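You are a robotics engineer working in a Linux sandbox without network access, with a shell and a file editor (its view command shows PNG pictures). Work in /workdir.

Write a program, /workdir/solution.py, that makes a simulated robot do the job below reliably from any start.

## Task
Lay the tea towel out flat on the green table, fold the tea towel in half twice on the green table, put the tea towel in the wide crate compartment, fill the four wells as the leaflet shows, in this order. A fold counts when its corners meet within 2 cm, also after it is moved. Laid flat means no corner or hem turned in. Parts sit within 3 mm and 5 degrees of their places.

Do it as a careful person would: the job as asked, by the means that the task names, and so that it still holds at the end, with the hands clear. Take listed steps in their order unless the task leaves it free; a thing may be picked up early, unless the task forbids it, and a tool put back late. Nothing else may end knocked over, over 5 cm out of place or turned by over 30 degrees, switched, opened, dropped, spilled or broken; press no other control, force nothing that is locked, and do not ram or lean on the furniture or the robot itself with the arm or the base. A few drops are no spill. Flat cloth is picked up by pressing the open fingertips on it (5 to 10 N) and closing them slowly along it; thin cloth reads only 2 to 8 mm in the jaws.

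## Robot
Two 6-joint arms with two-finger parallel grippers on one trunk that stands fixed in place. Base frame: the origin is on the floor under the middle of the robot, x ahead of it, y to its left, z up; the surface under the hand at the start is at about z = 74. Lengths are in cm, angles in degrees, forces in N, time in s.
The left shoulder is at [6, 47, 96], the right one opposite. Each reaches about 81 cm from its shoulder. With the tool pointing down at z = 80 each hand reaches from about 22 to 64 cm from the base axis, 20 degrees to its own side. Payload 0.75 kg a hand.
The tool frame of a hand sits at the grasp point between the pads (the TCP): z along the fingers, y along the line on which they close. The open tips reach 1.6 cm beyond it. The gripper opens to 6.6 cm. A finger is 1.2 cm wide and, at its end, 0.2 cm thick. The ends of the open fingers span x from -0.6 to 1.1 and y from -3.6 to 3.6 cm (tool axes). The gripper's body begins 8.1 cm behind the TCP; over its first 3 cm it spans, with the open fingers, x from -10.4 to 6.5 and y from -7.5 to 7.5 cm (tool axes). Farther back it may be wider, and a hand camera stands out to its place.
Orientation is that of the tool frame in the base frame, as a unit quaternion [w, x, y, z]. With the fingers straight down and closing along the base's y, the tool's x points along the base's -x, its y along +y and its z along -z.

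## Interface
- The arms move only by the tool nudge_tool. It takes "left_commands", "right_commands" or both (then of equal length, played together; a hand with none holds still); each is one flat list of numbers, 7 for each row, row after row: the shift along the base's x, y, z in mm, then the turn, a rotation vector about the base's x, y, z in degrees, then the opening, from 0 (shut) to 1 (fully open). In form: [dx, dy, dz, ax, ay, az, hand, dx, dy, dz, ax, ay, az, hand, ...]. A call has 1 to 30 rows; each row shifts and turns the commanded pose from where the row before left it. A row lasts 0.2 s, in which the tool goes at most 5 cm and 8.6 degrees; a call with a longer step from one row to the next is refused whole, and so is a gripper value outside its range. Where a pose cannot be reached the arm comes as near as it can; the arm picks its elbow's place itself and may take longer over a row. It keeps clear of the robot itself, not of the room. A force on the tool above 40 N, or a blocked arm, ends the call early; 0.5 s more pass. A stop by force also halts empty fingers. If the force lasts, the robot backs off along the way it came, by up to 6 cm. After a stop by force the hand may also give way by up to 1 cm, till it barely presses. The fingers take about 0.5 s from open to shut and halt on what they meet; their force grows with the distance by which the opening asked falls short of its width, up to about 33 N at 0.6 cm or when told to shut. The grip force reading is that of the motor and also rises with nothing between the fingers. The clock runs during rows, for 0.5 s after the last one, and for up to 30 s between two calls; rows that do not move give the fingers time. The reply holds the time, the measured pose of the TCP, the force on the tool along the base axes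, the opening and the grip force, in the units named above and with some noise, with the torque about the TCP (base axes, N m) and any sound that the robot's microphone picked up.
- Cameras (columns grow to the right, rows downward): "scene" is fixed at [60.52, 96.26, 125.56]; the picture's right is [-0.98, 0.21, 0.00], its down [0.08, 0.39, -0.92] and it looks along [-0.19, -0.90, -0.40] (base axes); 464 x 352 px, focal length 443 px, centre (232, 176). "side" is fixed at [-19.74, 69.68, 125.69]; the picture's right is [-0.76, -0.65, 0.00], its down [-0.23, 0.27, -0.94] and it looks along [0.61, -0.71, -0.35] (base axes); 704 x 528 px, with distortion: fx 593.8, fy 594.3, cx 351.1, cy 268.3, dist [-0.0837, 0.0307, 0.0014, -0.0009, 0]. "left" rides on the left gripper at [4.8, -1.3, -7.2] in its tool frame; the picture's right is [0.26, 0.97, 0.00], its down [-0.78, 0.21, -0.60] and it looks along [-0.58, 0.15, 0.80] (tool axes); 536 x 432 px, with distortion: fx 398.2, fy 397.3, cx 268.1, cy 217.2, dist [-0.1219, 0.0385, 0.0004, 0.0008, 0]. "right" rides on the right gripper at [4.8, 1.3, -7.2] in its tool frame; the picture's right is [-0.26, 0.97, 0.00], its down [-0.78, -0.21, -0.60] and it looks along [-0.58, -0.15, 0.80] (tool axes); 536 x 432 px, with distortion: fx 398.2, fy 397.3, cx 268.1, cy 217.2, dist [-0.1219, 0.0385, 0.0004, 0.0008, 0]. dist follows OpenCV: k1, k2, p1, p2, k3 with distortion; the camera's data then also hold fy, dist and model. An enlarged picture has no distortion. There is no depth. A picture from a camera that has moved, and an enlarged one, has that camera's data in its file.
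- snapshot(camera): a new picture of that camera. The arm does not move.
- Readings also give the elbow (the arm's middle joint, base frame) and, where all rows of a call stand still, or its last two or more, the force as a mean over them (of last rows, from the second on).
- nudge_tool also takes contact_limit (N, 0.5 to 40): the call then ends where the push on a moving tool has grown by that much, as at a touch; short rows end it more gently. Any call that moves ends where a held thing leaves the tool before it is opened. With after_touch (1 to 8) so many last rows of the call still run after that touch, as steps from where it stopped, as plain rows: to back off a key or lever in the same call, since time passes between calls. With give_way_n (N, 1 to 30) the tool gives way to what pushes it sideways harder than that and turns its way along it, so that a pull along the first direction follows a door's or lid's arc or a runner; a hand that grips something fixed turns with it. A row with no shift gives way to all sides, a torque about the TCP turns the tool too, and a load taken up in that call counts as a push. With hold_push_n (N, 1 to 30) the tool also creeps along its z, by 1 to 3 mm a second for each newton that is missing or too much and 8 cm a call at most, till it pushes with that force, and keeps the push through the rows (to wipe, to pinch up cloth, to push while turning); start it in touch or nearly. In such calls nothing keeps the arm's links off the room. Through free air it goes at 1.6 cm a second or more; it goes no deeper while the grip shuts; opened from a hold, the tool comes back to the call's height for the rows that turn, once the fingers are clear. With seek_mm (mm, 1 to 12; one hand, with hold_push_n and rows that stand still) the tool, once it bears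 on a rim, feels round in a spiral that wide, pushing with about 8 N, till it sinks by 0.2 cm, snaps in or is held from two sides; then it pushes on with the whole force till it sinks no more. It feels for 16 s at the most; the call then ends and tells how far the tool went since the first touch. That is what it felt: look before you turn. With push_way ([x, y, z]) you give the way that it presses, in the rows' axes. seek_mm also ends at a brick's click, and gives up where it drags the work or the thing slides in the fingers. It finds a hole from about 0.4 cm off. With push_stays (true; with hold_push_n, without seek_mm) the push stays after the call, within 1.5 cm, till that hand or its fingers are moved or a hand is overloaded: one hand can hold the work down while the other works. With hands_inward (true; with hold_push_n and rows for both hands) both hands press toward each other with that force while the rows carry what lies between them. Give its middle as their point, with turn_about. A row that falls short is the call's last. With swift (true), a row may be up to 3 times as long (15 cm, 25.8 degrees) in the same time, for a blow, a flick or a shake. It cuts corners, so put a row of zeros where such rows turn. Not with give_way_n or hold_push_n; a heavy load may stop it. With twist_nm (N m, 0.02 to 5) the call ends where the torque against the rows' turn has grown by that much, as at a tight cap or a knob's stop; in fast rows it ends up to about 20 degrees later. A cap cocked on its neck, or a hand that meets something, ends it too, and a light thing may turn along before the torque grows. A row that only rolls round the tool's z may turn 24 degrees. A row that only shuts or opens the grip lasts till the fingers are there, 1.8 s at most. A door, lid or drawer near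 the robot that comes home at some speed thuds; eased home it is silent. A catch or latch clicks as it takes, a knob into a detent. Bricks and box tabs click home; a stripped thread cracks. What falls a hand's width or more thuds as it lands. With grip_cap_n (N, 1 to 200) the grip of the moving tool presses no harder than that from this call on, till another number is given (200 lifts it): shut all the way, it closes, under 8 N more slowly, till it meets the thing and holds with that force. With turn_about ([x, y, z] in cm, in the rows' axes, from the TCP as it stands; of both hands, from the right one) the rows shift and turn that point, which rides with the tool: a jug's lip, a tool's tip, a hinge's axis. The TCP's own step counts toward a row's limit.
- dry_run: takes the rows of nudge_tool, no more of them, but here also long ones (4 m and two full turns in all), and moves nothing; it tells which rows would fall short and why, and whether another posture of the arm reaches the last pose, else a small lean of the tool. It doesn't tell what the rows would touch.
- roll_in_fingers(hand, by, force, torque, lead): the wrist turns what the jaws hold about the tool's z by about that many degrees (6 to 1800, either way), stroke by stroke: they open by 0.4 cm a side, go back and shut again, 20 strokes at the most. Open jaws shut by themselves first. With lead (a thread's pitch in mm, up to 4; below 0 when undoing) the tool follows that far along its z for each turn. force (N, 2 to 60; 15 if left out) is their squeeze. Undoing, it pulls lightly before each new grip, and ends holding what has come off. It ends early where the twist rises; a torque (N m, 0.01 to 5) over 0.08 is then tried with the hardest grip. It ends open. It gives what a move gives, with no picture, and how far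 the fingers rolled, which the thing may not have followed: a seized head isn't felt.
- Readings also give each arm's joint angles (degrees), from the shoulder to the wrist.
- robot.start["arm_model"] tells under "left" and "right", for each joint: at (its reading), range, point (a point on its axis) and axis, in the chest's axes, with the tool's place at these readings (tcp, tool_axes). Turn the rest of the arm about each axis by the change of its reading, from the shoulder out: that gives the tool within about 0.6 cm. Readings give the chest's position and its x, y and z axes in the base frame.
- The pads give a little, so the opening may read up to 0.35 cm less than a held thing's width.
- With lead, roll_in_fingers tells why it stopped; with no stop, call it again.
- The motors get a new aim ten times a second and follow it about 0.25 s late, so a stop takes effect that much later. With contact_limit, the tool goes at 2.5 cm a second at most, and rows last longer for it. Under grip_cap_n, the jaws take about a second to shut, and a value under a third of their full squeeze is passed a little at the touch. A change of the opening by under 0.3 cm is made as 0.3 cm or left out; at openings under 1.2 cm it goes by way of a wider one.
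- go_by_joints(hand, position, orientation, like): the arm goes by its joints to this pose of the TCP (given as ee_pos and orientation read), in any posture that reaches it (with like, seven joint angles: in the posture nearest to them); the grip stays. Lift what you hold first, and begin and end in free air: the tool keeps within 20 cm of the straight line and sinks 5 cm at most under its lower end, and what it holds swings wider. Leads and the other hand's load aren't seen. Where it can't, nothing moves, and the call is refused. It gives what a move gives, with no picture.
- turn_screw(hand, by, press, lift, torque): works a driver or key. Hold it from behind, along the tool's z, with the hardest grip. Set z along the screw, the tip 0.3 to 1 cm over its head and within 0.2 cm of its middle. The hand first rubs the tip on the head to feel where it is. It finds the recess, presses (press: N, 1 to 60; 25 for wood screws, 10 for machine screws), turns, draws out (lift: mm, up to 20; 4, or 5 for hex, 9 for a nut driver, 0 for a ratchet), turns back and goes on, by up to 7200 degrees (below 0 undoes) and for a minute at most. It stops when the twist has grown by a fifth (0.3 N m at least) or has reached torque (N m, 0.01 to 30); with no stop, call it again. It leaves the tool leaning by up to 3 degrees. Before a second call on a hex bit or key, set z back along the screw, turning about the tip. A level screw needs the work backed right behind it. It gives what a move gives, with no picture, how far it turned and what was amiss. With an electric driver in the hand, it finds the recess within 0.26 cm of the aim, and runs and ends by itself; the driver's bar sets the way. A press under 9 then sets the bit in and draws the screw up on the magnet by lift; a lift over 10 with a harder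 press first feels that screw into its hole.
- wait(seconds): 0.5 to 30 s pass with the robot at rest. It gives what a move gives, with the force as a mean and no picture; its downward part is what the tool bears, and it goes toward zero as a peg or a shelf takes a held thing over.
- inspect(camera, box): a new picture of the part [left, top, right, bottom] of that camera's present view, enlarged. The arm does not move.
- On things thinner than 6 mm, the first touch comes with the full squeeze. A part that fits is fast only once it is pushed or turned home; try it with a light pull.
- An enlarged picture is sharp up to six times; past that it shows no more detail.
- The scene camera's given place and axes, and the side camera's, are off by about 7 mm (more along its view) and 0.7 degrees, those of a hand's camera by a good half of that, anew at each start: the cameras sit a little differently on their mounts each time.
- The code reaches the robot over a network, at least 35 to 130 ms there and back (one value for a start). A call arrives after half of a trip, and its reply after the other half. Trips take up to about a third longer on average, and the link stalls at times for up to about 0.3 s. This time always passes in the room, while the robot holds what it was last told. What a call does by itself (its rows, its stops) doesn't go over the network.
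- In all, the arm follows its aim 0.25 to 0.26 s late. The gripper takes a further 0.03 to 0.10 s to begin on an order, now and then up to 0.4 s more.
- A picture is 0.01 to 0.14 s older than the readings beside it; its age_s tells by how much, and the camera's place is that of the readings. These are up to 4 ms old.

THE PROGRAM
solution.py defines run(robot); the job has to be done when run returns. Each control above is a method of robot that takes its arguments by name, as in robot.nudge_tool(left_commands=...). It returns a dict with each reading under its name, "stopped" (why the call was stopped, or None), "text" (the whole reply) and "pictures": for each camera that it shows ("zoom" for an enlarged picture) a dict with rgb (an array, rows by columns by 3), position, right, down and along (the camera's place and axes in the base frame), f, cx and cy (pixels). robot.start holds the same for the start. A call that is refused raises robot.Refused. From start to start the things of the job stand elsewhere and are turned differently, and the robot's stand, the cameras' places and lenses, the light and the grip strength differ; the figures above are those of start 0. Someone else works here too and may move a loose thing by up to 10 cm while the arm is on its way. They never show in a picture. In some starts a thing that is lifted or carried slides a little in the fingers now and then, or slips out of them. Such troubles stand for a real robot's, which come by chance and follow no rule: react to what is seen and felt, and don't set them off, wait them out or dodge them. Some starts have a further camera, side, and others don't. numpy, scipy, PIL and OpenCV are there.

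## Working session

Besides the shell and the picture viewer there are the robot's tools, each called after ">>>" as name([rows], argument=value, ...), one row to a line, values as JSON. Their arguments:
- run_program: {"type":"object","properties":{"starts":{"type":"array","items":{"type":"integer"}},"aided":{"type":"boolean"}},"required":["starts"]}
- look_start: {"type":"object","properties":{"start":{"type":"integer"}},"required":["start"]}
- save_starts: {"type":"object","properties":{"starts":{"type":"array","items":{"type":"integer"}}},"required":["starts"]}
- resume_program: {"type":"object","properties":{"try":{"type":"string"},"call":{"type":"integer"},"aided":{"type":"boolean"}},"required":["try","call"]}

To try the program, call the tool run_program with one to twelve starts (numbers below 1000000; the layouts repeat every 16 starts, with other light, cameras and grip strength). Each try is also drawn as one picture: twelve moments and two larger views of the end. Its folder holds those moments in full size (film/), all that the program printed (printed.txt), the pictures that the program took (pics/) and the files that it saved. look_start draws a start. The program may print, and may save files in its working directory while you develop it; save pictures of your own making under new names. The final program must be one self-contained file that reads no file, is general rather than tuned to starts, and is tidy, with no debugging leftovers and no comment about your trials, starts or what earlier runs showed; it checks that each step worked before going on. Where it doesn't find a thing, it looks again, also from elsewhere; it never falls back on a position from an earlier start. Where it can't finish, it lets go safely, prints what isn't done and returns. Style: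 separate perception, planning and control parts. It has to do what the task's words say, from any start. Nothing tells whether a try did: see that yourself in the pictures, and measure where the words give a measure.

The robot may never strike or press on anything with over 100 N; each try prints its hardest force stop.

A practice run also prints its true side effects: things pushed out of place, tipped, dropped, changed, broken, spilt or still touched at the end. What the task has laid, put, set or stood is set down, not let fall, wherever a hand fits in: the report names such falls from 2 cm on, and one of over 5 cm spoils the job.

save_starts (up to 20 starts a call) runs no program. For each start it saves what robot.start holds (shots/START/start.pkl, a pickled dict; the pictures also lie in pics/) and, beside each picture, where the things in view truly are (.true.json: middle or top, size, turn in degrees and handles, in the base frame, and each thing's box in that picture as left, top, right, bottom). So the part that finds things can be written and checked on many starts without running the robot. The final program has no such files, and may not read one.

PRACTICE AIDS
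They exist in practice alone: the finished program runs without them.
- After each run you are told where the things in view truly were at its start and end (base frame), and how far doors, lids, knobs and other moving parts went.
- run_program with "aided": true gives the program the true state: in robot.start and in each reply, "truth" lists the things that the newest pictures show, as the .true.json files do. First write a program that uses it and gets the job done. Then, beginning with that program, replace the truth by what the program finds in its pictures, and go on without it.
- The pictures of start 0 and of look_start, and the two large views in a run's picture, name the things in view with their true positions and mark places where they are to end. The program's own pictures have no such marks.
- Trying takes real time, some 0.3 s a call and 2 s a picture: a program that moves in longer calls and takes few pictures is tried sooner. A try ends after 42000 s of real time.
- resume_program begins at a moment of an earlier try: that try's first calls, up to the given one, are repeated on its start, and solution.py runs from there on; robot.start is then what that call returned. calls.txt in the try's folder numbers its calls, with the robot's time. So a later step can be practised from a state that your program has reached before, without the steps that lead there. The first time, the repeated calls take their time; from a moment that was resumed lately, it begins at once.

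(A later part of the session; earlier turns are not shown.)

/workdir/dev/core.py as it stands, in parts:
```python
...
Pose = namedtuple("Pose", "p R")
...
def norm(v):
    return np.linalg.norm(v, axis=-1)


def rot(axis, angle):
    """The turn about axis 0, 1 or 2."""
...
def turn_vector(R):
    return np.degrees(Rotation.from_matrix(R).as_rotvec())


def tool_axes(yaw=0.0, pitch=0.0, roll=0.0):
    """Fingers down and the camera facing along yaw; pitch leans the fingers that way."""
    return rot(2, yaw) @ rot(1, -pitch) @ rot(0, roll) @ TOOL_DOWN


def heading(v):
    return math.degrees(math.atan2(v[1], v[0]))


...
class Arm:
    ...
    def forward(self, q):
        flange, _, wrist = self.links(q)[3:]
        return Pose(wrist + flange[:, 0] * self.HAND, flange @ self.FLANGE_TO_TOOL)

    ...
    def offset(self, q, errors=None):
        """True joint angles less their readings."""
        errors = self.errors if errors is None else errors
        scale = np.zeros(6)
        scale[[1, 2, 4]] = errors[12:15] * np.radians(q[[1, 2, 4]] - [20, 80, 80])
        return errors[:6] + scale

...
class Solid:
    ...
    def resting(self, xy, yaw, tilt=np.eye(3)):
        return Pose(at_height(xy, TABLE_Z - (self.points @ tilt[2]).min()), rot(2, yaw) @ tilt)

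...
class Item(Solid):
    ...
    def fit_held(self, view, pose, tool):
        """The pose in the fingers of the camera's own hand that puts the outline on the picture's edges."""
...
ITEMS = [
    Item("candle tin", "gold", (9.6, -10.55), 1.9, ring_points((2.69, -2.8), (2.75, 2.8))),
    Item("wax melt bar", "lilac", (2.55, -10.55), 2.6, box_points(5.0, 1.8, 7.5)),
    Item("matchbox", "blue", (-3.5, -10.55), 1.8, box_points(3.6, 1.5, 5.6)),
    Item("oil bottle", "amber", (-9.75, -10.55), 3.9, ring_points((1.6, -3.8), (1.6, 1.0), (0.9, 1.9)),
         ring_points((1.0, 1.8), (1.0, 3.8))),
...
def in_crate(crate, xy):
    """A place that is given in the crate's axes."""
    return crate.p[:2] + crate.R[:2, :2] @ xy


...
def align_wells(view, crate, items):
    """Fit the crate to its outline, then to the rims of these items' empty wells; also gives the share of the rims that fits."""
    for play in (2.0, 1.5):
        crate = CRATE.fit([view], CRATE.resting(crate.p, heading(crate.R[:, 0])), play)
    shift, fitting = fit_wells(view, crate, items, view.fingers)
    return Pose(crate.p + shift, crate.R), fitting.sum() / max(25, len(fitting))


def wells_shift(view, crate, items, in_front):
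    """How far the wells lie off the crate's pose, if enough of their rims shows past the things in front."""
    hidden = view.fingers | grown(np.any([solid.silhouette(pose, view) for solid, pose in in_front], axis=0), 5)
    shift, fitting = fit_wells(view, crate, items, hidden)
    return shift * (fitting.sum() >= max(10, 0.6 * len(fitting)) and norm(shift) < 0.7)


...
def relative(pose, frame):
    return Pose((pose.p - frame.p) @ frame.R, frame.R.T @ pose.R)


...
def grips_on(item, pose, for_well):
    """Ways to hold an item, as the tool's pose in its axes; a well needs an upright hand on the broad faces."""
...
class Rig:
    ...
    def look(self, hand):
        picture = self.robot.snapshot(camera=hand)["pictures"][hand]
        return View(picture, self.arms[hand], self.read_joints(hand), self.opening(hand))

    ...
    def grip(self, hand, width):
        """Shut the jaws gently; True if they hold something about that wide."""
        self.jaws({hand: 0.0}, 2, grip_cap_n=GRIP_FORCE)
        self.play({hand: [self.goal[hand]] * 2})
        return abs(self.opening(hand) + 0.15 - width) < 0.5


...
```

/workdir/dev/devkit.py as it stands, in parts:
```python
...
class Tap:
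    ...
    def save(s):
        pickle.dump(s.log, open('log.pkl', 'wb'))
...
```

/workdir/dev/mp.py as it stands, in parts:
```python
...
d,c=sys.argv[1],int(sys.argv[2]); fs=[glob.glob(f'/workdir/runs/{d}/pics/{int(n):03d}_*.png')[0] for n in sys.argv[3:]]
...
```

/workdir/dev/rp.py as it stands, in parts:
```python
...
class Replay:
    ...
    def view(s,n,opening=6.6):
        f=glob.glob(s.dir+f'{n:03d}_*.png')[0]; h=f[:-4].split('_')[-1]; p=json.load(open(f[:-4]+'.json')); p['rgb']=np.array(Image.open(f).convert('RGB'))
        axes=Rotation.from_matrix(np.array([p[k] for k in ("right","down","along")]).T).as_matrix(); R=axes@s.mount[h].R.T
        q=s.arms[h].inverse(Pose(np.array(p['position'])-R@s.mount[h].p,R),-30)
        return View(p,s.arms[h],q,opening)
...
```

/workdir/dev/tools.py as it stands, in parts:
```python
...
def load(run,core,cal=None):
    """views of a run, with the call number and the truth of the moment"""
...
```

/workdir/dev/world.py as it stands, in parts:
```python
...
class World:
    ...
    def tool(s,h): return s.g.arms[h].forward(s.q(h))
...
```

```bash
cd /workdir/dev; cat /tmp/a.txt /tmp/b.txt | grep -v "limit pack\|crate \[\|cannot slide" | cut -c1-170 | head -60; cmp core.py ../solution.py && echo clean
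```

```text
== start 0
  t 619 cpu 16 calls 277 pics 73 [26, 74, 155, 179, 229, 401, 451, 508, 566] {('well matchbox', 'oil bottle'): 0.8}
== start 1
  t 642 cpu 17 calls 287 pics 74 [26, 95, 174, 198, 247, 420, 473, 530, 588] {}
== start 2
  t 610 cpu 17 calls 282 pics 72 [25, 96, 170, 194, 244, 413, 463, 509, 555] {}
== start 3
  t 609 cpu 16 calls 289 pics 72 [26, 95, 161, 185, 235, 404, 457, 509, 555] {}
== start 4
  t 615 cpu 16 calls 282 pics 72 [26, 92, 157, 181, 231, 403, 455, 510, 563] {('well candle tin', 'wax melt bar'): 0.7}
== start 5
  t 600 cpu 17 calls 277 pics 73 [25, 77, 155, 179, 229, 398, 448, 500, 547] {}
== start 6
  t 633 cpu 20 calls 289 pics 73 [27, 83, 161, 185, 235, 407, 462, 523, 581] {('well matchbox', 'oil bottle'): 0.5}
== start 7
  t 633 cpu 16 calls 287 pics 74 [26, 91, 170, 193, 243, 416, 466, 523, 581] {}
== start 8
  t 621 cpu 16 calls 281 pics 73 [26, 82, 155, 178, 227, 401, 453, 508, 563] {}
== start 9
  t 636 cpu 16 calls 289 pics 74 [26, 97, 176, 199, 249, 421, 472, 527, 583] {}
== start 10
  t 620 cpu 18 calls 276 pics 73 [26, 80, 161, 184, 234, 407, 459, 514, 567] {('well wax melt bar', 'candle tin'): 0.6}
== start 11
  Failure t=77 the oil bottle is not where it was ['run', 'clear_table', 'shift', 'transfer', 'pick']
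  t 653 cpu 19 calls 294 pics 77 [26, 104, 187, 210, 260, 433, 484, 543, 600] {}
== start 12
  t 628 cpu 18 calls 289 pics 74 [26, 92, 171, 195, 245, 417, 467, 523, 575] {}
== start 13
  t 644 cpu 18 calls 293 pics 74 [26, 92, 175, 199, 248, 425, 477, 534, 590] {}
== start 14
  t 650 cpu 17 calls 295 pics 74 [26, 94, 178, 202, 251, 425, 476, 537, 594] {('well wax melt bar', 'oil bottle'): 0.5}
== start 15
  t 605 cpu 16 calls 272 pics 71 [26, 78, 141, 164, 214, 387, 438, 495, 552] {('well matchbox', 'oil bottle'): 0.6}
clean
```

>>> run_program(starts=[204,205,206,207,208,209,210,211,212,213,214,215])

```text
start 204: the program ran to its end; ended at 826 s after 481 calls; force stops 0; side effects: none; picture: runs/035_start204/film.png
truly, at the start (base frame, cm): tea towel middle [47.1, 2.9, 76.0], its own corners [[37.9, 11.2, 74.1], [46.4, 8.8, 74.1], [58.3, 9.3, 77.7], [50.7, -13.8, 74.1]], 24% lying open; green table top [54.9, -14.0, 74.0], turned 90.0 degrees; wide crate compartment top [42.0, -40.5, 74.5], turned -90.0 degrees; candle tin middle [54.6, 25.7, 76.8], turned -87.0 degrees; wax melt bar middle [31.8, 29.4, 77.7], turned 97.0 degrees; blue matchbox middle [45.3, 36.6, 76.8], turned 84.0 degrees; small oil bottle middle [40.1, 17.2, 77.8], turned -174.0 degrees
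truly, at the end (base frame, cm): tea towel middle [41.6, -41.7, 74.8], its own corners [[30.9, -48.7, 75.1], [31.2, -49.0, 75.1], [30.4, -49.4, 74.8], [31.1, -48.7, 74.6]], 27% lying open; green table top [54.9, -14.0, 74.0], turned 90.0 degrees; wide crate compartment top [41.7, -40.3, 74.5], turned -88.0 degrees; candle tin middle [51.7, -54.1, 78.2], turned 65.0 degrees; wax melt bar middle [44.7, -54.3, 79.1], turned 91.0 degrees; blue matchbox middle [38.5, -54.5, 78.2], turned -88.0 degrees; small oil bottle middle [32.2, -54.6, 79.2], turned 65.0 degrees; gift crate middle [41.8, -43.8, 75.8], turned -88.0 degrees; leaflet middle [72.5, -44.2, 87.3], turned -92.0 degrees

start 205: the program ran to its end; ended at 1448 s after 840 calls; force stops 0; side effects: none; picture: runs/035_start205/film.png
truly, at the start (base frame, cm): tea towel middle [49.9, -14.3, 75.9], its own corners [[42.2, -5.7, 74.1], [50.3, -7.7, 74.1], [63.3, -6.8, 74.2], [51.4, -31.2, 74.2]], 29% lying open; green table top [60.0, -19.0, 74.0], turned 90.0 degrees; wide crate compartment top [47.0, -45.5, 74.5], turned -90.0 degrees; candle tin middle [60.8, 4.1, 76.8], turned 57.0 degrees; wax melt bar middle [50.7, 18.4, 77.7], turned 163.0 degrees; blue matchbox middle [30.3, 14.5, 76.8], turned 159.0 degrees; small oil bottle middle [43.5, 35.8, 77.8], turned 35.0 degrees; gift crate middle [47.0, -49.0, 75.8], turned -90.0 degrees
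truly, at the end (base frame, cm): tea towel middle [46.5, -46.6, 75.3], its own corners [[35.5, -53.0, 75.2], [36.1, -53.0, 75.4], [34.5, -52.5, 74.7], [35.5, -53.4, 74.6]], 24% lying open; green table top [60.0, -19.0, 74.0], turned 90.0 degrees; wide crate compartment top [46.0, -45.0, 74.5], turned -90.0 degrees; candle tin middle [55.5, -59.1, 78.2], turned -62.0 degrees; wax melt bar middle [48.6, -59.1, 79.1], turned -90.0 degrees; blue matchbox middle [42.6, -59.1, 78.2], turned -90.0 degrees; small oil bottle middle [36.2, -59.2, 79.2], turned -88.0 degrees; gift crate middle [46.0, -48.5, 75.8], turned -90.0 degrees

start 206: the program ran to its end; ended at 1496 s after 865 calls; force stops 2, the hardest at 84 N; side effects: none; picture: runs/035_start206/film.png
truly, at the start (base frame, cm): tea towel middle [46.5, -15.2, 76.1], its own corners [[42.3, -4.9, 74.1], [49.4, -10.0, 74.1], [59.2, -13.1, 76.9], [40.0, -28.5, 74.2]], 25% lying open; green table top [54.9, -24.0, 74.0], turned 90.0 degrees; wide crate compartment top [42.0, -50.5, 74.5], turned -90.0 degrees; candle tin middle [41.5, 27.8, 76.8], turned 133.0 degrees; wax melt bar middle [37.9, 5.7, 77.7], turned -30.0 degrees; blue matchbox middle [49.1, 9.1, 76.8], turned -135.0 degrees; small oil bottle middle [28.9, 15.4, 77.8], turned -178.0 degrees; gift crate middle [42.0, -54.0, 75.8], turned -90.0 degrees; leaflet middle [67.6, -57.9, 87.3], turned -89.0 degrees
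truly, at the end (base frame, cm): tea towel middle [41.6, -51.2, 74.9], its own corners [[30.6, -57.2, 76.0], [31.0, -58.0, 74.9], [30.1, -57.9, 74.6], [32.0, -56.0, 74.6]], 26% lying open; green table top [54.9, -24.0, 74.0], turned 90.0 degrees; wide crate compartment top [41.2, -49.8, 74.5], turned -90.0 degrees; candle tin middle [50.8, -63.9, 78.2], turned 19.0 degrees; wax melt bar middle [43.8, -63.9, 79.1], turned 90.0 degrees; blue matchbox middle [37.7, -63.9, 78.2], turned -91.0 degrees; small oil bottle middle [31.4, -64.0, 79.2], turned 103.0 degrees; gift crate middle [41.2, -53.3, 75.8], turned -90.0 degrees; leaflet middle [67.6, -57.9, 87.3], turned -89.0 degrees

start 207: the program ran to its end; ended at 775 s after 444 calls; force stops 0; side effects: none; picture: runs/035_start207/film.png
truly, at the start (base frame, cm): tea towel middle [45.0, -0.8, 76.0], its own corners [[33.0, 2.9, 74.1], [43.7, 3.4, 74.1], [57.9, 8.6, 76.3], [47.9, -17.4, 74.1]], 29% lying open; green table top [54.9, -14.0, 74.0], turned 90.0 degrees; wide crate compartment top [42.0, -40.5, 74.5], turned -90.0 degrees; candle tin middle [54.8, 38.6, 76.8], turned -136.0 degrees; wax melt bar middle [32.0, 26.9, 77.7], turned 94.0 degrees; blue matchbox middle [32.5, 8.1, 76.8], turned -162.0 degrees; small oil bottle middle [50.0, 15.7, 77.8], turned -163.0 degrees; gift crate middle [42.0, -44.0, 75.8], turned -90.0 degrees
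truly, at the end (base frame, cm): tea towel middle [41.6, -41.4, 74.9], its own corners [[30.7, -47.6, 75.7], [31.7, -48.1, 75.8], [29.7, -48.1, 74.7], [29.9, -47.8, 74.6]], 26% lying open; green table top [54.9, -14.0, 74.0], turned 90.0 degrees; wide crate compartment top [41.7, -40.2, 74.5], turned -91.0 degrees; candle tin middle [51.1, -54.5, 78.2], turned 73.0 degrees; wax melt bar middle [44.0, -54.3, 79.1], turned -92.0 degrees; blue matchbox middle [38.0, -54.3, 78.2], turned -90.0 degrees; small oil bottle middle [31.6, -54.1, 79.2], turned 94.0 degrees; gift crate middle [41.6, -43.7, 75.8], turned -91.0 degrees

start 208: the program ran to its end; ended at 840 s after 465 calls; force stops 0; side effects: none; picture: runs/035_start208/film.png
truly, at the start (base frame, cm): tea towel middle [50.5, -1.8, 75.9], its own corners [[42.8, 6.0, 74.1], [51.4, 5.0, 74.1], [61.1, 6.0, 74.1], [52.5, -19.1, 74.2]], 28% lying open; green table top [54.9, -14.0, 74.0], turned 90.0 degrees; wide crate compartment top [42.0, -40.5, 74.5], turned -90.0 degrees; candle tin middle [71.5, 28.7, 76.8], turned -127.0 degrees; wax melt bar middle [50.0, 11.7, 77.7], turned -149.0 degrees; blue matchbox middle [51.9, 35.8, 76.8], turned 110.0 degrees; small oil bottle middle [39.9, 23.8, 77.8], turned 53.0 degrees
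truly, at the end (base frame, cm): tea towel middle [41.8, -41.3, 74.9], its own corners [[30.8, -47.6, 75.7], [31.0, -47.9, 75.7], [30.4, -48.1, 74.9], [30.5, -47.5, 74.6]], 26% lying open; green table top [54.9, -14.0, 74.0], turned 90.0 degrees; wide crate compartment top [41.5, -40.2, 74.5], turned -89.0 degrees; candle tin middle [51.3, -54.1, 78.2], turned 114.0 degrees; wax melt bar middle [44.2, -54.3, 79.1], turned -89.0 degrees; blue matchbox middle [38.1, -54.3, 78.2], turned -89.0 degrees; small oil bottle middle [31.8, -54.5, 79.2], turned -53.0 degrees; gift crate middle [41.6, -43.7, 75.8], turned -89.0 degrees

start 209: the program ran to its end; ended at 890 s after 535 calls; force stops 0; side effects: none; picture: runs/035_start209/film.png
truly, at the start (base frame, cm): tea towel middle [45.1, -7.5, 75.8], its own corners [[36.3, -1.5, 74.1], [44.1, -1.3, 74.1], [51.6, 3.2, 74.1], [53.2, -23.7, 74.2]], 29% lying open; green table top [55.0, -19.0, 74.0], turned 90.0 degrees; wide crate compartment top [42.0, -45.5, 74.5], turned -90.0 degrees; candle tin middle [57.5, 0.9, 76.8], turned 67.0 degrees; wax melt bar middle [54.2, 16.2, 77.7], turned 75.0 degrees; blue matchbox middle [39.7, 16.7, 76.8], turned -89.0 degrees; small oil bottle middle [34.3, 24.8, 77.8], turned -76.0 degrees
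truly, at the end (base frame, cm): tea towel middle [41.8, -46.1, 74.9], its own corners [[30.9, -52.3, 75.7], [30.9, -52.9, 75.2], [30.7, -52.7, 74.6], [30.5, -52.5, 74.6]], 26% lying open; green table top [55.0, -19.0, 74.0], turned 90.0 degrees; wide crate compartment top [41.4, -45.1, 74.5], turned -91.0 degrees; candle tin middle [50.9, -59.3, 78.2], turned -85.0 degrees; wax melt bar middle [43.8, -59.3, 79.1], turned -91.0 degrees; blue matchbox middle [37.8, -59.2, 78.2], turned 89.0 degrees; small oil bottle middle [32.3, -59.6, 80.4], turned 166.0 degrees; gift crate middle [41.4, -48.6, 75.8], turned -91.0 degrees; leaflet middle [71.9, -44.6, 87.3], turned -83.0 degrees
Stopped: the oil bottle is not in sight. Not done: put the oil bottle in its well.

start 210: the program ran to its end; ended at 768 s after 438 calls; force stops 0; side effects: none; picture: runs/035_start210/film.png
truly, at the start (base frame, cm): tea towel middle [40.2, 4.6, 76.0], its own corners [[38.1, 15.3, 74.1], [43.4, 9.9, 74.1], [56.4, 0.1, 76.7], [33.0, -10.7, 74.3]], 27% lying open; green table top [54.9, -4.0, 74.0], turned 90.0 degrees; wide crate compartment top [42.0, -30.5, 74.5], turned -90.0 degrees; candle tin middle [48.5, 20.3, 76.8], turned 151.0 degrees; wax melt bar middle [69.0, 23.9, 77.7], turned 103.0 degrees; blue matchbox middle [47.5, 49.8, 76.8], turned 152.0 degrees; small oil bottle middle [30.1, 22.2, 77.8], turned -166.0 degrees; gift crate middle [42.0, -34.0, 75.8], turned -90.0 degrees
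truly, at the end (base frame, cm): tea towel middle [41.8, -31.1, 74.9], its own corners [[31.0, -38.0, 75.6], [31.2, -38.3, 75.3], [30.9, -38.9, 74.9], [30.9, -38.4, 74.6]], 26% lying open; green table top [54.9, -4.0, 74.0], turned 90.0 degrees; wide crate compartment top [41.4, -30.0, 74.5], turned -89.0 degrees; candle tin middle [51.1, -43.9, 78.2], turned -13.0 degrees; wax melt bar middle [44.1, -44.0, 79.1], turned -89.0 degrees; blue matchbox middle [38.0, -44.1, 78.2], turned 91.0 degrees; small oil bottle middle [31.7, -44.3, 79.2], turned 102.0 degrees; gift crate middle [41.4, -33.5, 75.8], turned -89.0 degrees; leaflet middle [72.6, -39.8, 87.3], turned -85.0 degrees

start 211: the program ran to its end; ended at 915 s after 509 calls; force stops 1, the hardest at 42 N; side effects: none; picture: runs/035_start211/film.png
truly, at the start (base frame, cm): tea towel middle [43.0, 4.9, 75.8], its own corners [[34.0, 12.2, 74.1], [42.1, 11.3, 74.1], [55.5, 14.3, 74.1], [46.7, -12.0, 74.1]], 29% lying open; green table top [55.0, -4.0, 74.0], turned 90.0 degrees; wide crate compartment top [42.0, -30.5, 74.5], turned -90.0 degrees; candle tin middle [43.8, 35.1, 76.8], turned 0.0 degrees; wax melt bar middle [58.6, 25.3, 77.7], turned -157.0 degrees; blue matchbox middle [29.1, 26.2, 76.8], turned 148.0 degrees; small oil bottle middle [48.1, 42.6, 77.8], turned -111.0 degrees
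truly, at the end (base frame, cm): tea towel middle [42.1, -31.3, 74.9], its own corners [[30.9, -38.5, 75.7], [31.6, -38.3, 74.7], [30.3, -36.2, 75.4], [30.6, -37.4, 75.3]], 27% lying open; green table top [55.0, -4.0, 74.0], turned 90.0 degrees; wide crate compartment top [41.5, -30.4, 74.5], turned -91.0 degrees; candle tin middle [50.8, -44.6, 78.2], turned -125.0 degrees; wax melt bar middle [43.9, -44.6, 79.1], turned 89.0 degrees; blue matchbox middle [37.8, -44.4, 78.2], turned 90.0 degrees; small oil bottle middle [31.5, -44.4, 79.2], turned 100.0 degrees; gift crate middle [41.5, -33.9, 75.8], turned -91.0 degrees

start 212: the program ran to its end; ended at 737 s after 433 calls; force stops 0; side effects: none; picture: runs/035_start212/film.png
truly, at the start (base frame, cm): tea towel middle [43.8, -0.7, 75.9], its own corners [[40.7, 9.6, 74.1], [47.0, 5.1, 74.1], [60.6, -2.7, 74.1], [37.7, -12.9, 74.1]], 26% lying open; green table top [54.9, -14.0, 74.0], turned 90.0 degrees; wide crate compartment top [42.0, -40.5, 74.5], turned -90.0 degrees; candle tin middle [64.4, 16.4, 76.8], turned -4.0 degrees; wax melt bar middle [56.0, 16.7, 77.7], turned 164.0 degrees; blue matchbox middle [50.9, 38.7, 76.8], turned 65.0 degrees; small oil bottle middle [30.1, 7.4, 77.8], turned 166.0 degrees; gift crate middle [42.0, -44.0, 75.8], turned -90.0 degrees
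truly, at the end (base frame, cm): tea towel middle [40.4, -41.8, 75.2], its own corners [[29.1, -46.8, 75.2], [29.4, -47.8, 75.1], [28.4, -47.4, 74.9], [28.7, -47.3, 74.6]], 24% lying open; green table top [54.9, -14.0, 74.0], turned 90.0 degrees; wide crate compartment top [40.6, -40.0, 74.5], turned -91.0 degrees; candle tin middle [50.1, -54.2, 78.2], turned 4.0 degrees; wax melt bar middle [43.0, -54.2, 79.1], turned -91.0 degrees; blue matchbox middle [37.0, -54.0, 78.2], turned -89.0 degrees; small oil bottle middle [32.7, -55.0, 79.4], turned 59.0 degrees; gift crate middle [40.6, -43.5, 75.8], turned -91.0 degrees; leaflet middle [71.5, -48.3, 87.3], turned -78.0 degrees
Stopped: the oil bottle is not in sight. Not done: put the oil bottle in its well.

start 213: the program ran to its end; ended at 732 s after 416 calls; force stops 0; side effects: none; picture: runs/035_start213/film.png
truly, at the start (base frame, cm): tea towel middle [46.6, 11.8, 75.9], its own corners [[38.0, 18.8, 74.1], [46.6, 19.0, 74.1], [59.8, 20.1, 76.7], [50.5, -5.8, 74.1]], 28% lying open; green table top [54.9, -4.0, 74.0], turned 90.0 degrees; wide crate compartment top [42.0, -30.5, 74.5], turned -90.0 degrees; candle tin middle [59.0, 48.4, 76.8], turned -82.0 degrees; wax melt bar middle [28.0, 35.3, 77.7], turned -161.0 degrees; blue matchbox middle [40.6, 21.9, 76.8], turned -156.0 degrees; small oil bottle middle [34.4, 40.6, 77.8], turned -174.0 degrees
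truly, at the end (base frame, cm): tea towel middle [42.3, -31.4, 74.9], its own corners [[31.3, -38.4, 75.1], [31.9, -38.8, 75.0], [30.9, -38.3, 75.0], [31.6, -38.8, 74.6]], 26% lying open; green table top [54.9, -4.0, 74.0], turned 90.0 degrees; wide crate compartment top [42.1, -30.5, 74.5], turned -91.0 degrees; candle tin middle [51.6, -44.6, 78.2], turned -170.0 degrees; wax melt bar middle [44.6, -44.6, 79.1], turned 89.0 degrees; blue matchbox middle [38.4, -44.6, 78.2], turned 89.0 degrees; small oil bottle middle [32.1, -44.5, 79.2], turned 65.0 degrees; gift crate middle [42.1, -34.0, 75.8], turned -91.0 degrees; leaflet middle [73.3, -38.4, 87.3], turned -97.0 degrees

start 214: the program ran to its end; ended at 881 s after 525 calls; force stops 0; side effects: none; picture: runs/035_start214/film.png
truly, at the start (base frame, cm): tea towel middle [41.2, -7.5, 76.1], its own corners [[38.7, 3.1, 74.1], [44.6, -3.3, 74.1], [57.5, -8.8, 74.1], [32.8, -22.6, 74.1]], 29% lying open; green table top [54.9, -14.0, 74.0], turned 90.0 degrees; wide crate compartment top [42.0, -40.5, 74.5], turned -90.0 degrees; candle tin middle [32.9, 11.3, 76.8], turned 174.0 degrees; wax melt bar middle [48.1, 15.2, 77.7], turned 45.0 degrees; blue matchbox middle [60.3, 23.0, 76.8], turned -25.0 degrees; small oil bottle middle [54.2, 32.1, 77.8], turned -123.0 degrees; gift crate middle [42.0, -44.0, 75.8], turned -90.0 degrees
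truly, at the end (base frame, cm): tea towel middle [39.8, -41.3, 75.1], its own corners [[29.1, -47.3, 75.1], [29.0, -48.0, 74.9], [28.4, -48.0, 74.8], [28.6, -47.2, 74.6]], 26% lying open; green table top [54.9, -14.0, 74.0], turned 90.0 degrees; wide crate compartment top [40.5, -39.8, 74.5], turned -89.0 degrees; candle tin middle [50.5, -53.7, 78.2], turned 88.0 degrees; wax melt bar middle [43.4, -53.9, 79.1], turned 91.0 degrees; blue matchbox middle [37.3, -53.9, 78.2], turned 92.0 degrees; small oil bottle middle [31.0, -54.1, 79.2], turned 113.0 degrees; gift crate middle [40.6, -43.3, 75.8], turned -89.0 degrees; leaflet middle [72.0, -43.5, 87.3], turned -94.0 degrees

start 215: the program ran to its end; ended at 816 s after 448 calls; force stops 0; side effects: none; picture: runs/035_start215/film.png
truly, at the start (base frame, cm): tea towel middle [49.7, 1.8, 76.2], its own corners [[46.1, 12.2, 74.1], [52.5, 6.7, 74.1], [59.0, 3.2, 75.4], [42.0, -9.7, 74.1]], 24% lying open; green table top [54.9, -14.0, 74.0], turned 90.0 degrees; wide crate compartment top [42.0, -40.5, 74.5], turned -90.0 degrees; candle tin middle [39.1, 13.1, 76.8], turned 41.0 degrees; wax melt bar middle [36.2, 33.6, 77.7], turned 130.0 degrees; blue matchbox middle [31.3, 22.7, 76.8], turned -164.0 degrees; small oil bottle middle [69.1, 20.7, 77.8], turned -74.0 degrees; gift crate middle [42.0, -44.0, 75.8], turned -90.0 degrees
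truly, at the end (base frame, cm): tea towel middle [41.0, -41.5, 74.9], its own corners [[30.2, -48.2, 75.2], [30.8, -48.8, 75.0], [29.7, -48.6, 74.6], [29.7, -47.8, 74.6]], 26% lying open; green table top [54.9, -14.0, 74.0], turned 90.0 degrees; wide crate compartment top [41.2, -40.1, 74.5], turned -90.0 degrees; candle tin middle [50.9, -54.1, 78.2], turned -46.0 degrees; wax melt bar middle [43.9, -54.2, 79.1], turned -90.0 degrees; blue matchbox middle [37.7, -54.2, 78.2], turned -89.0 degrees; small oil bottle middle [31.5, -54.3, 79.2], turned -161.0 degrees; gift crate middle [41.2, -43.6, 75.8], turned -90.0 degrees
```

```bash
cd /workdir/dev; cat > gaps.py <<'E'
import sys,numpy as np,itertools
for s,C in eval(open('/tmp/c.txt').read()).items():
    C=np.array(C); print(s,{f'{i}{j}':round(float(np.linalg.norm(C[i]-C[j])),2) for i,j in itertools.combinations(range(4),2)})
E
cat > /tmp/c.txt <<'E'
{204:[[30.9, -48.7, 75.1], [31.2, -49.0, 75.1], [30.4, -49.4, 74.8], [31.1, -48.7, 74.6]],
205:[[35.5, -53.0, 75.2], [36.1, -53.0, 75.4], [34.5, -52.5, 74.7], [35.5, -53.4, 74.6]],
206:[[30.6, -57.2, 76.0], [31.0, -58.0, 74.9], [30.1, -57.9, 74.6], [32.0, -56.0, 74.6]],
207:[[30.7, -47.6, 75.7], [31.7, -48.1, 75.8], [29.7, -48.1, 74.7], [29.9, -47.8, 74.6]],
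208:[[30.8, -47.6, 75.7], [31.0, -47.9, 75.7], [30.4, -48.1, 74.9], [30.5, -47.5, 74.6]],
209:[[30.9, -52.3, 75.7], [30.9, -52.9, 75.2], [30.7, -52.7, 74.6], [30.5, -52.5, 74.6]],
210:[[31.0, -38.0, 75.6], [31.2, -38.3, 75.3], [30.9, -38.9, 74.9], [30.9, -38.4, 74.6]],
211:[[30.9, -38.5, 75.7], [31.6, -38.3, 74.7], [30.3, -36.2, 75.4], [30.6, -37.4, 75.3]],
212:[[29.1, -46.8, 75.2], [29.4, -47.8, 75.1], [28.4, -47.4, 74.9], [28.7, -47.3, 74.6]],
213:[[31.3, -38.4, 75.1], [31.9, -38.8, 75.0], [30.9, -38.3, 75.0], [31.6, -38.8, 74.6]],
214:[[29.1, -47.3, 75.1], [29.0, -48.0, 74.9], [28.4, -48.0, 74.8], [28.6, -47.2, 74.6]],
215:[[30.2, -48.2, 75.2], [30.8, -48.8, 75.0], [29.7, -48.6, 74.6], [29.7, -47.8, 74.6]]}
E
python3 gaps.py; for s in 209 212; do ls ../runs/035_start$s/pics/*.png | xargs -n1 basename | tail -32 | sed 's/.png//' | tr '\n' ' '; echo; done; cat mp.py
```

```text
204 {'01': 0.42, '02': 0.91, '03': 0.54, '12': 0.94, '13': 0.59, '23': 1.01}
205 {'01': 0.63, '02': 1.22, '03': 0.72, '12': 1.82, '13': 1.08, '23': 1.35}
206 {'01': 1.42, '02': 1.64, '03': 2.32, '12': 0.95, '13': 2.26, '23': 2.69}
207 {'01': 1.12, '02': 1.5, '03': 1.37, '12': 2.28, '13': 2.18, '23': 0.37}
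208 {'01': 0.36, '02': 1.02, '03': 1.14, '12': 1.02, '13': 1.27, '23': 0.68}
209 {'01': 0.78, '02': 1.19, '03': 1.19, '12': 0.66, '13': 0.82, '23': 0.28}
210 {'01': 0.47, '02': 1.14, '03': 1.08, '12': 0.78, '13': 0.77, '23': 0.58}
211 {'01': 1.24, '02': 2.4, '03': 1.21, '12': 2.57, '13': 1.47, '23': 1.24}
212 {'01': 1.05, '02': 0.97, '03': 0.88, '12': 1.1, '13': 0.99, '23': 0.44}
213 {'01': 0.73, '02': 0.42, '03': 0.71, '12': 1.12, '13': 0.5, '23': 0.95}
214 {'01': 0.73, '02': 1.03, '03': 0.71, '12': 0.61, '13': 0.94, '23': 0.85}
215 {'01': 0.87, '02': 0.88, '03': 0.88, '12': 1.19, '13': 1.54, '23': 0.8}
412_left 425_right 427_right 438_right 444_right 451_right 459_right 466_right 473_right 486_right 488_left 490_right 492_right 501_right 513_right 515_left 528_right 530_right 540_right 547_right 554_right 561_right 572_right 574_right 576_left 577_right 579_left 580_right 582_left 583_right 585_left 586_right 
300_right 302_left 316_right 318_right 327_right 338_right 340_left 354_right 356_right 367_right 376_right 378_left 392_right 394_right 403_right 414_right 416_left 430_right 432_right 441_right 448_right 456_right 466_right 468_right 470_left 471_right 473_left 474_right 476_left 477_right 479_left 480_right 
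"""montage of a run's pictures: mp.py RUN_DIR cols n n n ..."""
import sys,glob
from PIL import Image, ImageDraw
d,c=sys.argv[1],int(sys.argv[2]); fs=[glob.glob(f'/workdir/runs/{d}/pics/{int(n):03d}_*.png')[0] for n in sys.argv[3:]]
W=1600//c;H=W*432//536
im=Image.new('RGB',(W*c,H*((len(fs)+c-1)//c)))
for k,f in enumerate(fs):
    p=Image.open(f).convert('RGB').resize((W,H)); ImageDraw.Draw(p).text((4,4),f.split('/')[-1],fill=(255,255,0)); im.paste(p,(k%c*W,k//c*H))
im.save('/workdir/view/a.png')
```

>>> save_starts(starts=[205,206,207,209,211,212,214])

```text
shots/205: start.pkl, pics/000_scene.true.json, pics/000_right.true.json, pics/000_left.true.json, pics/000_side.true.json
shots/206: start.pkl, pics/000_scene.true.json, pics/000_right.true.json, pics/000_left.true.json, pics/000_side.true.json
shots/207: start.pkl, pics/000_scene.true.json, pics/000_right.true.json, pics/000_left.true.json, pics/000_side.true.json
shots/209: start.pkl, pics/000_scene.true.json, pics/000_right.true.json, pics/000_left.true.json, pics/000_side.true.json
shots/211: start.pkl, pics/000_scene.true.json, pics/000_right.true.json, pics/000_left.true.json, pics/000_side.true.json
shots/212: start.pkl, pics/000_scene.true.json, pics/000_right.true.json, pics/000_left.true.json, pics/000_side.true.json
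shots/214: start.pkl, pics/000_scene.true.json, pics/000_right.true.json, pics/000_left.true.json, pics/000_side.true.json
```

```bash
cd /workdir/dev; python3 mp.py 035_start209 4 528 530 540 547 554 561 572 574; cp ../view/a.png ../view/b.png; python3 mp.py 035_start212 4 430 432 441 448 456 466 468 471; python3 -c "
from PIL import Image
a,b=Image.open('/workdir/view/b.png'),Image.open('/workdir/view/a.png'); c=Image.new('RGB',(a.width,a.height+b.height)); c.paste(a,(0,0)); c.paste(b,(0,a.height)); c.save('/workdir/view/a.png')"; for s in 209 212; do tail -62 ../runs/035_start$s/calls.txt | head -48 | sed 's/nudge_tool/n/; s/snapshot/S/; s/ s / /' | tr '\n' ';'; echo; done
```

```text
474 807.1 n;475 808.7 n;476 809.9 n;477 813.8 n;478 813.8 S;479 819.7 n;480 819.8 S;481 821.2 n;482 822.1 n;483 823.1 n;484 824.6 n;485 827.2 n;486 828.2 n;487 829.5 n;488 834.3 n;489 834.3 S;490 835.9 n;491 837.0 n;492 838.0 n;493 839.0 n;494 840.5 n;495 842.1 n;496 842.1 S;497 843.7 n;498 844.6 n;499 845.6 n;500 846.5 n;501 848.1 n;502 849.6 n;503 849.7 S;504 851.2 n;505 852.1 n;506 853.1 n;507 854.0 n;508 855.6 n;509 857.2 n;510 857.3 S;511 858.9 n;512 859.8 n;513 860.8 n;514 861.7 n;515 863.3 n;516 864.6 n;517 866.0 n;518 867.2 n;519 872.0 n;520 872.0 S;521 873.4 n;
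372 651.0 n;373 651.9 n;374 653.7 n;375 655.6 n;376 656.6 n;377 657.6 n;378 661.4 n;379 662.8 n;380 664.7 n;381 665.9 n;382 669.9 n;383 670.0 S;384 675.5 n;385 675.5 S;386 677.0 n;387 677.9 n;388 678.9 n;389 680.4 n;390 682.6 n;391 683.5 n;392 684.9 n;393 689.3 n;394 689.3 S;395 690.9 n;396 691.8 n;397 692.8 n;398 693.7 n;399 695.3 n;400 696.8 n;401 696.9 S;402 698.4 n;403 699.4 n;404 700.3 n;405 701.3 n;406 702.8 n;407 704.4 n;408 704.4 S;409 706.0 n;410 707.0 n;411 708.1 n;412 709.1 n;413 710.6 n;414 712.0 n;415 713.4 n;416 714.5 n;417 718.9 n;418 718.9 S;419 720.3 n;
```

View /workdir/view/a.png

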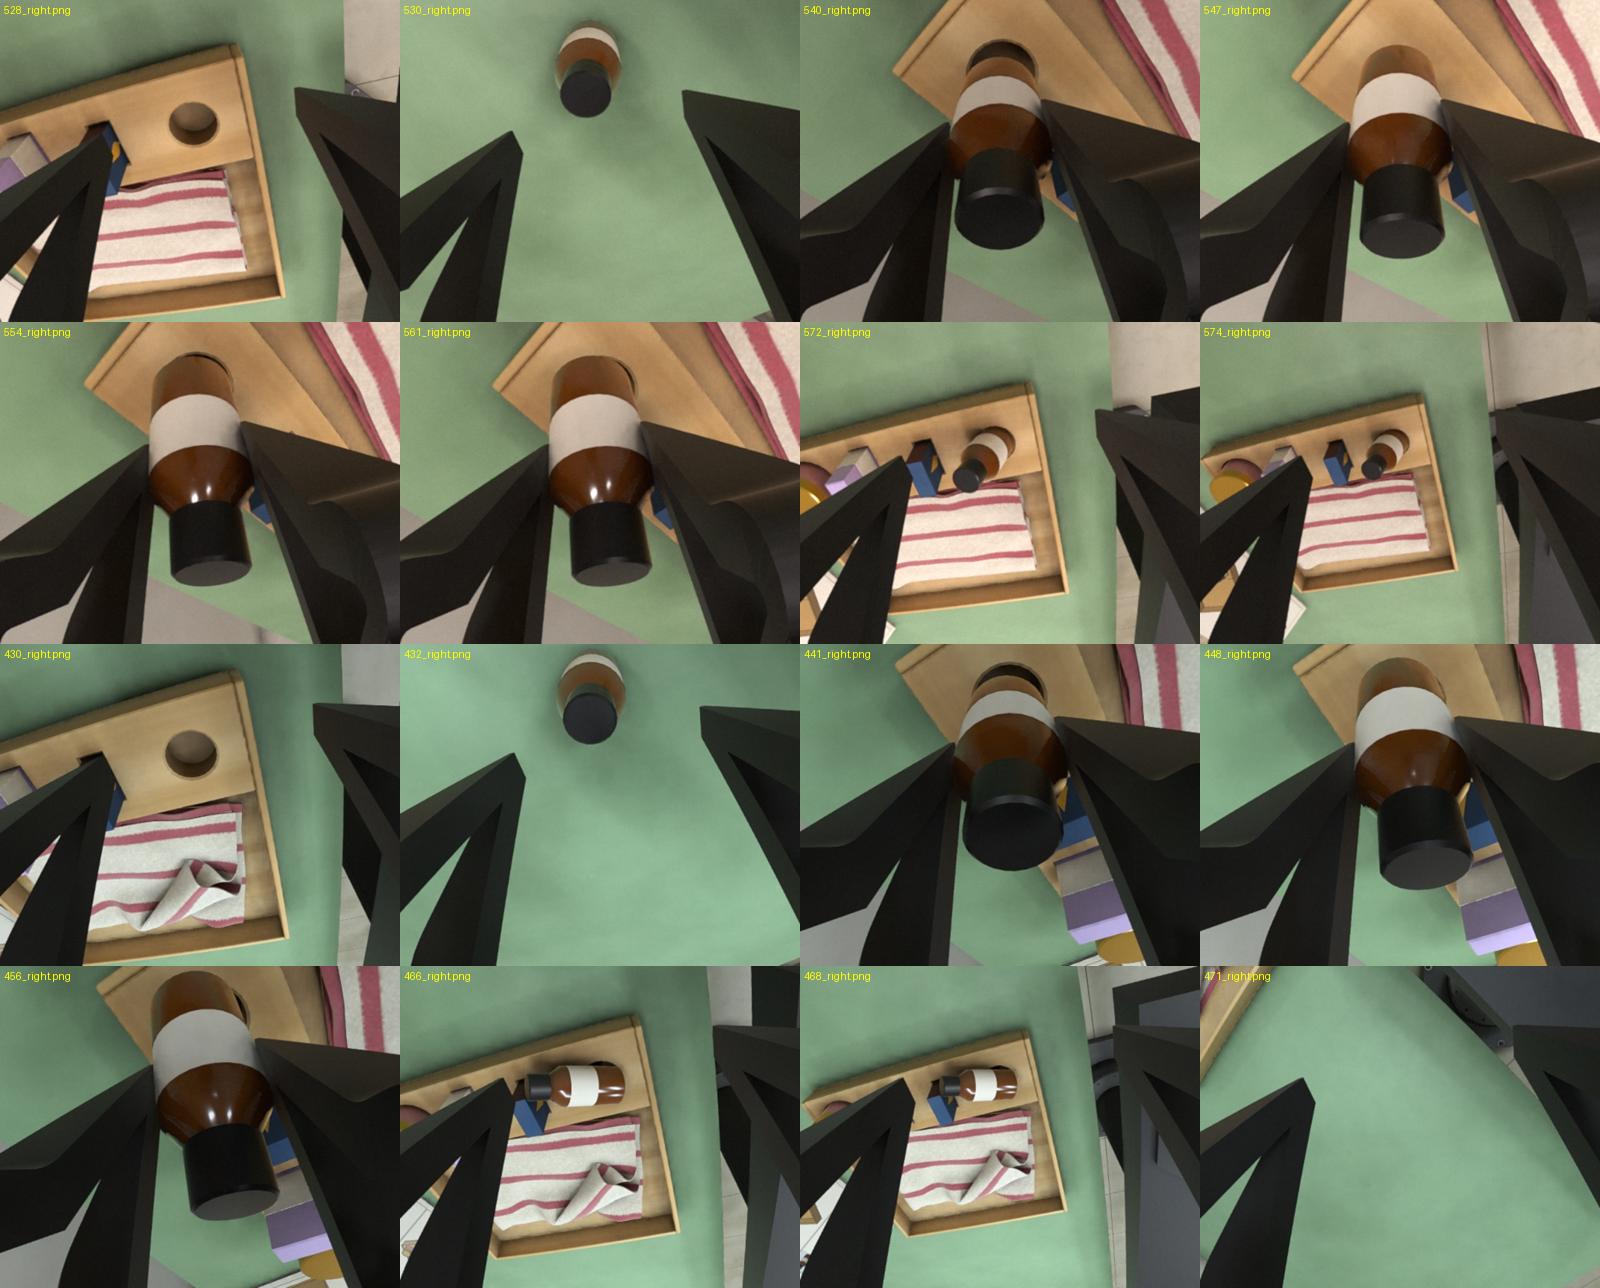

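```bash
cd /workdir/dev; cat > wt.py <<'E'
"""tries per well from an unlogged run: the pictures with a held item"""
import sys,glob,json,numpy as np
from core import *
run=sys.argv[1]
for d in sorted(glob.glob(f'/workdir/runs/{run}_start*')):
    out=[]
    for f in sorted(glob.glob(d+'/pics/*_right.json'))[25:]:
        p=json.load(open(f)); pos=p['position']
        if pos[2]<94.5 and pos[1]<-36: out.append((int(f.split('/')[-1][:3]),round(pos[0]),round(pos[2],1)))
    groups=[]
    for o in out:
        if groups and o[0]-groups[-1][-1][0]<10: groups[-1].append(o)
        else: groups.append([o])
    print(d[-3:],[(g[0][0],g[0][1],len(g)) for g in groups])
E
python3 wt.py 035; cat > rb.py <<'E'
from rp import *
for s,ns in ((209,(540,547,554,561)),(212,(441,448,456))):
    R=Replay('035',s); item=ITEMS[3]; grip=next(grips_on(item,item.resting((0,0),0),True))
    crate,share=align_wells(R.view(ns[0]-12+(s==212)),R.scene.crate,[item]); print(s,crate.p,share,in_crate(crate,item.well))
    for n in ns:
        v=R.view(n,3.1); tool=v.arm.forward(v.q+v.arm.offset(v.q)); axes=tool.R@grip.tool.R.T; nom=Pose(tool.p-axes@grip.tool.p,axes)
        h=item.fit_held(v,nom,tool); h2=item.fit_held(v,h,tool); h3=item.fit_held(v,h2,tool)
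        print(n,'tool',tool.p,turn_vector(tool.R@tool_axes(heading(-tool.R[:,0])).T),[(relative(k,nom).p,turn_vector(relative(k,nom).R)[1].round(1)) for k in (h,h2,h3)],wells_shift(v,crate,[item],[(item,h)]))
E
python3 rb.py
```

```text
204 [(342, 47, 6), (403, 47, 2), (448, 46, 1), (486, 40, 1), (522, 29, 1)]
205 [(753, 52, 1), (789, 50, 1), (825, 44, 6), (893, 32, 1)]
206 [(802, 47, 2), (845, 45, 1), (881, 39, 1), (918, 28, 1)]
207 [(353, 48, 1), (391, 46, 1), (424, 40, 4), (484, 28, 1)]
208 [(384, 47, 1), (420, 45, 1), (459, 39, 2), (503, 28, 1)]
209 [(353, 48, 1), (392, 46, 2), (438, 39, 6), (501, 40, 1), (540, 28, 4)]
210 [(365, 47, 1), (402, 44, 1), (439, 37, 1), (476, 28, 1)]
211 [(435, 47, 1), (473, 43, 2), (515, 36, 1), (552, 27, 1)]
212 [(327, 47, 1), (367, 45, 1), (403, 39, 1), (441, 27, 3)]
213 [(330, 47, 1), (383, 43, 2), (425, 37, 1), (455, 28, 1)]
214 [(373, 46, 6), (431, 46, 4), (487, 44, 1), (523, 38, 1), (560, 26, 2)]
215 [(360, 48, 1), (371, 46, 2), (416, 44, 1), (455, 39, 1), (489, 27, 1)]
209 [ 41.23 -49.06  75.74] 1.0 [ 31.4  -59.53]
540 tool [ 31.31 -59.67  84.69] [ 0.57  0.12 -0.  ] [(array([0.19, 0.13, 0.14]), np.float64(-0.5)), (array([0.17, 0.15, 0.18]), np.float64(-0.9)), (array([0.17, 0.15, 0.18]), np.float64(-0.9))] [ 0.01  0.14 -0.01]
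547 tool [ 31.13 -59.27  84.85] [ 0.2  -0.26  0.  ] [(array([0.18, 0.13, 0.26]), np.float64(5.4)), (array([0.12, 0.13, 0.26]), np.float64(7.0)), (array([0.12, 0.13, 0.26]), np.float64(7.0))] [0. 0. 0.]
554 tool [ 31.12 -59.38  84.66] [-2.28 -3.87  0.  ] [(array([-0.17,  0.13, -0.09]), np.float64(-0.2)), (array([-0.19,  0.15, -0.05]), np.float64(-0.2)), (array([-0.19,  0.15, -0.05]), np.float64(-0.2))] [-0.  0. -0.]
561 tool [ 31.27 -59.67  84.89] [ 0.14  0.22 -0.  ] [(array([-0.44,  0.11,  0.12]), np.float64(5.4)), (array([-0.44,  0.15,  0.12]), np.float64(4.7)), (array([-0.44,  0.15,  0.12]), np.float64(4.7))] [0. 0. 0.]
212 [ 41.   -43.35  75.84] 1.0 [ 31.36 -54.  ]
441 tool [ 31.45 -54.18  84.86] [-0.14  0.44  0.  ] [(array([-0.04,  0.2 ,  0.16]), np.float64(-1.6)), (array([-0.04,  0.2 ,  0.16]), np.float64(-1.6)), (array([-0.04,  0.2 ,  0.16]), np.float64(-1.6))] [ 0.  0. -0.]
448 tool [ 31.28 -54.02  84.59] [0.5  2.18 0.  ] [(array([0.67, 0.2 , 0.03]), np.float64(2.8)), (array([0.67, 0.2 , 0.03]), np.float64(2.8)), (array([0.67, 0.2 , 0.03]), np.float64(2.8))] [-0.  0. -0.]
456 tool [ 30.97 -54.2   84.77] [-0.36 -0.86 -0.  ] [(array([-0.36,  0.13,  0.3 ]), np.float64(1.7)), (array([-0.56,  0.08,  0.27]), np.float64(6.8)), (array([-0.54,  0.06,  0.24]), np.float64(7.2))] [-0. -0.  0.]
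```

```bash
cd /workdir/dev; cat > w7.py <<'E'
import sys,re,glob,pickle,numpy as np
from core import *
NAMES=dict(zip(('candle tin','wax melt bar','matchbox','oil bottle'),('candle tin','wax melt bar','blue matchbox','small oil bottle'))); IT={i.name:i for i in ITEMS}
rows={n:[] for n in NAMES}
for d in sorted(x for r in ('024','025','026','027','028') for x in glob.glob(f'/workdir/runs/{r}_start*')):
    try: T=open(d+'/dev.txt').read().splitlines()
    except: continue
    if not any('held shift' in l for l in T): continue
    L=pickle.load(open(d+'/log.pkl','rb'))
    for i,l in enumerate(T):
        m=re.search(r'STAGE fill_well (.*)',l)
        if m: name=m.group(1); k=0
        m=re.search(r'\[(\d+).*\] hover ',l)
        if m:
            tr={t['name']:t for t in L[int(m.group(1))][2].get('truth',[])}
            if NAMES[name] not in tr or 'gift crate' not in tr: continue
            c=tr['gift crate']; w=np.array(c['centre'][:2])+rot(2,c['yaw']+90)[:2,:2]@IT[name].well; t=tr[NAMES[name]]
            nxt=[x for x in T[i+1:i+8] if 'held shift' in x or '] down' in x or 'FAILURE' in x]
            rows[name].append((k,*(np.array(t['centre'][:2])-w).round(2),t['tilt'],bool(nxt and '] down' in nxt[0]))); k+=1
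for n,r in rows.items():
    f=[x for x in r if x[0]==0]; print(n,'first ok',sum(x[4] for x in f),len(f),'mean',np.mean([x[1:3] for x in f],0).round(2),np.std([x[1:3] for x in f],0).round(2))
    print('  ok ',sorted((float(x[1]),float(x[2])) for x in f if x[4])); print('  bad',sorted((float(x[1]),float(x[2])) for x in f if not x[4])); print('  later',[(x[0],x[3],int(x[4])) for x in r if x[0]>0])
E
python3 w7.py
```

```text
candle tin first ok 13 20 mean [-0.01 -0.04] [0.15 0.12]
  ok  [(-0.5, 0.05), (-0.2, -0.25), (-0.1, -0.15), (0.0, -0.15), (0.0, -0.15), (0.0, -0.05), (0.0, 0.15), (0.02, -0.22), (0.04, -0.19), (0.09, 0.02), (0.1, -0.05), (0.12, -0.02), (0.22, 0.18)]
  bad [(-0.11, -0.08), (-0.1, 0.05), (0.0, -0.15), (0.0, 0.05), (0.0, 0.15), (0.1, -0.05), (0.22, -0.02)]
  later [(1, 1, 1), (1, 1, 1), (1, 0, 1), (1, 0, 1), (1, 1, 0), (2, 1, 1), (1, 2, 1), (1, 2, 1)]
wax melt bar first ok 11 20 mean [ 0.05 -0.07] [0.19 0.13]
  ok  [(-0.25, -0.05), (-0.15, -0.15), (-0.07, -0.11), (0.05, -0.15), (0.05, -0.05), (0.07, -0.2), (0.07, 0.0), (0.15, -0.15), (0.15, -0.05), (0.17, 0.0), (0.25, 0.05)]
  bad [(-0.35, -0.35), (-0.22, -0.15), (-0.05, -0.15), (-0.05, -0.05), (0.07, 0.0), (0.15, -0.15), (0.25, 0.15), (0.33, -0.01), (0.35, 0.25)]
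  later [(1, 4, 0), (2, 3, 0), (3, 3, 1), (1, 1, 0), (2, 0, 0), (3, 3, 1), (1, 1, 0), (2, 0, 0), (3, 1, 0), (4, 3, 0), (5, 2, 0), (6, 1, 1), (1, 0, 1), (1, 3, 0), (2, 1, 1), (1, 2, 0), (2, 2, 0), (3, 2, 1), (1, 1, 1), (1, 1, 1), (1, 3, 0), (2, 1, 0), (3, 0, 0), (4, 1, 0), (5, 1, 0), (6, 1, 1)]
matchbox first ok 11 18 mean [ 0.03 -0.06] [0.12 0.19]
  ok  [(-0.1, -0.25), (-0.1, -0.25), (-0.1, 0.05), (-0.1, 0.05), (-0.08, 0.01), (-0.07, 0.17), (0.0, -0.15), (0.02, -0.29), (0.1, -0.25), (0.2, 0.15), (0.28, -0.11)]
  bad [(-0.08, -0.39), (0.0, -0.25), (0.0, 0.35), (0.1, -0.05), (0.1, -0.05), (0.1, 0.15), (0.22, 0.01)]
  later [(1, 2, 0), (2, 2, 0), (3, 2, 1), (1, 1, 0), (2, 0, 0), (3, 1, 0), (4, 2, 1), (1, 1, 0), (2, 2, 0), (3, 3, 1), (1, 1, 0), (2, 1, 0), (3, 2, 0), (4, 2, 0), (5, 2, 0), (6, 1, 0), (7, 1, 0), (8, 3, 0), (9, 3, 0), (10, 1, 0), (11, 1, 0), (12, 2, 0), (13, 0, 0), (14, 1, 0), (15, 1, 0), (16, 1, 0), (17, 1, 0), (18, 2, 0), (19, 2, 0), (20, 1, 0), (21, 3, 0), (22, 2, 1), (1, 1, 1), (1, 1, 1), (1, 1, 1)]
oil bottle first ok 17 17 mean [-0.07 -0.08] [0.18 0.15]
  ok  [(-0.42, -0.02), (-0.35, 0.05), (-0.25, 0.05), (-0.24, -0.08), (-0.15, -0.45), (-0.15, -0.05), (-0.15, -0.05), (-0.05, -0.25), (-0.05, -0.15), (-0.05, -0.05), (-0.05, 0.05), (-0.04, 0.02), (0.05, -0.15), (0.13, -0.32), (0.15, -0.05), (0.16, -0.08), (0.23, 0.18)]
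  bad []
  later []
```

```bash
cd /workdir/dev; python3 - <<'E'
from PIL import Image, ImageDraw
import glob,json
fs=[]
for s in range(204,216):
    # first picture looking into the tin's well is replaced by the last look into the bottle's well
    c=[f for f in sorted(glob.glob(f'/workdir/runs/035_start{s}/pics/*_left.json')) if abs(json.load(open(f))['position'][2]-108)<6]
    R=[f for f in sorted(glob.glob(f'/workdir/runs/035_start{s}/pics/*_right.png'))]
    fs.append(R[-1] if s not in (209,212) else [f for f in R if ('574_' in f if s==209 else '468_' in f)][0])
W,H=400,322; im=Image.new('RGB',(W*4,H*3))
for k,f in enumerate(fs):
    p=Image.open(f).convert('RGB').resize((W,H)); ImageDraw.Draw(p).text((4,4),f.split('/')[3][-3:]+' '+f.split('/')[-1],fill=(255,255,0)); im.paste(p,(k%4*W,k//4*H))
im.save('/workdir/view/a.png')
E
```

```text
(no output)
```

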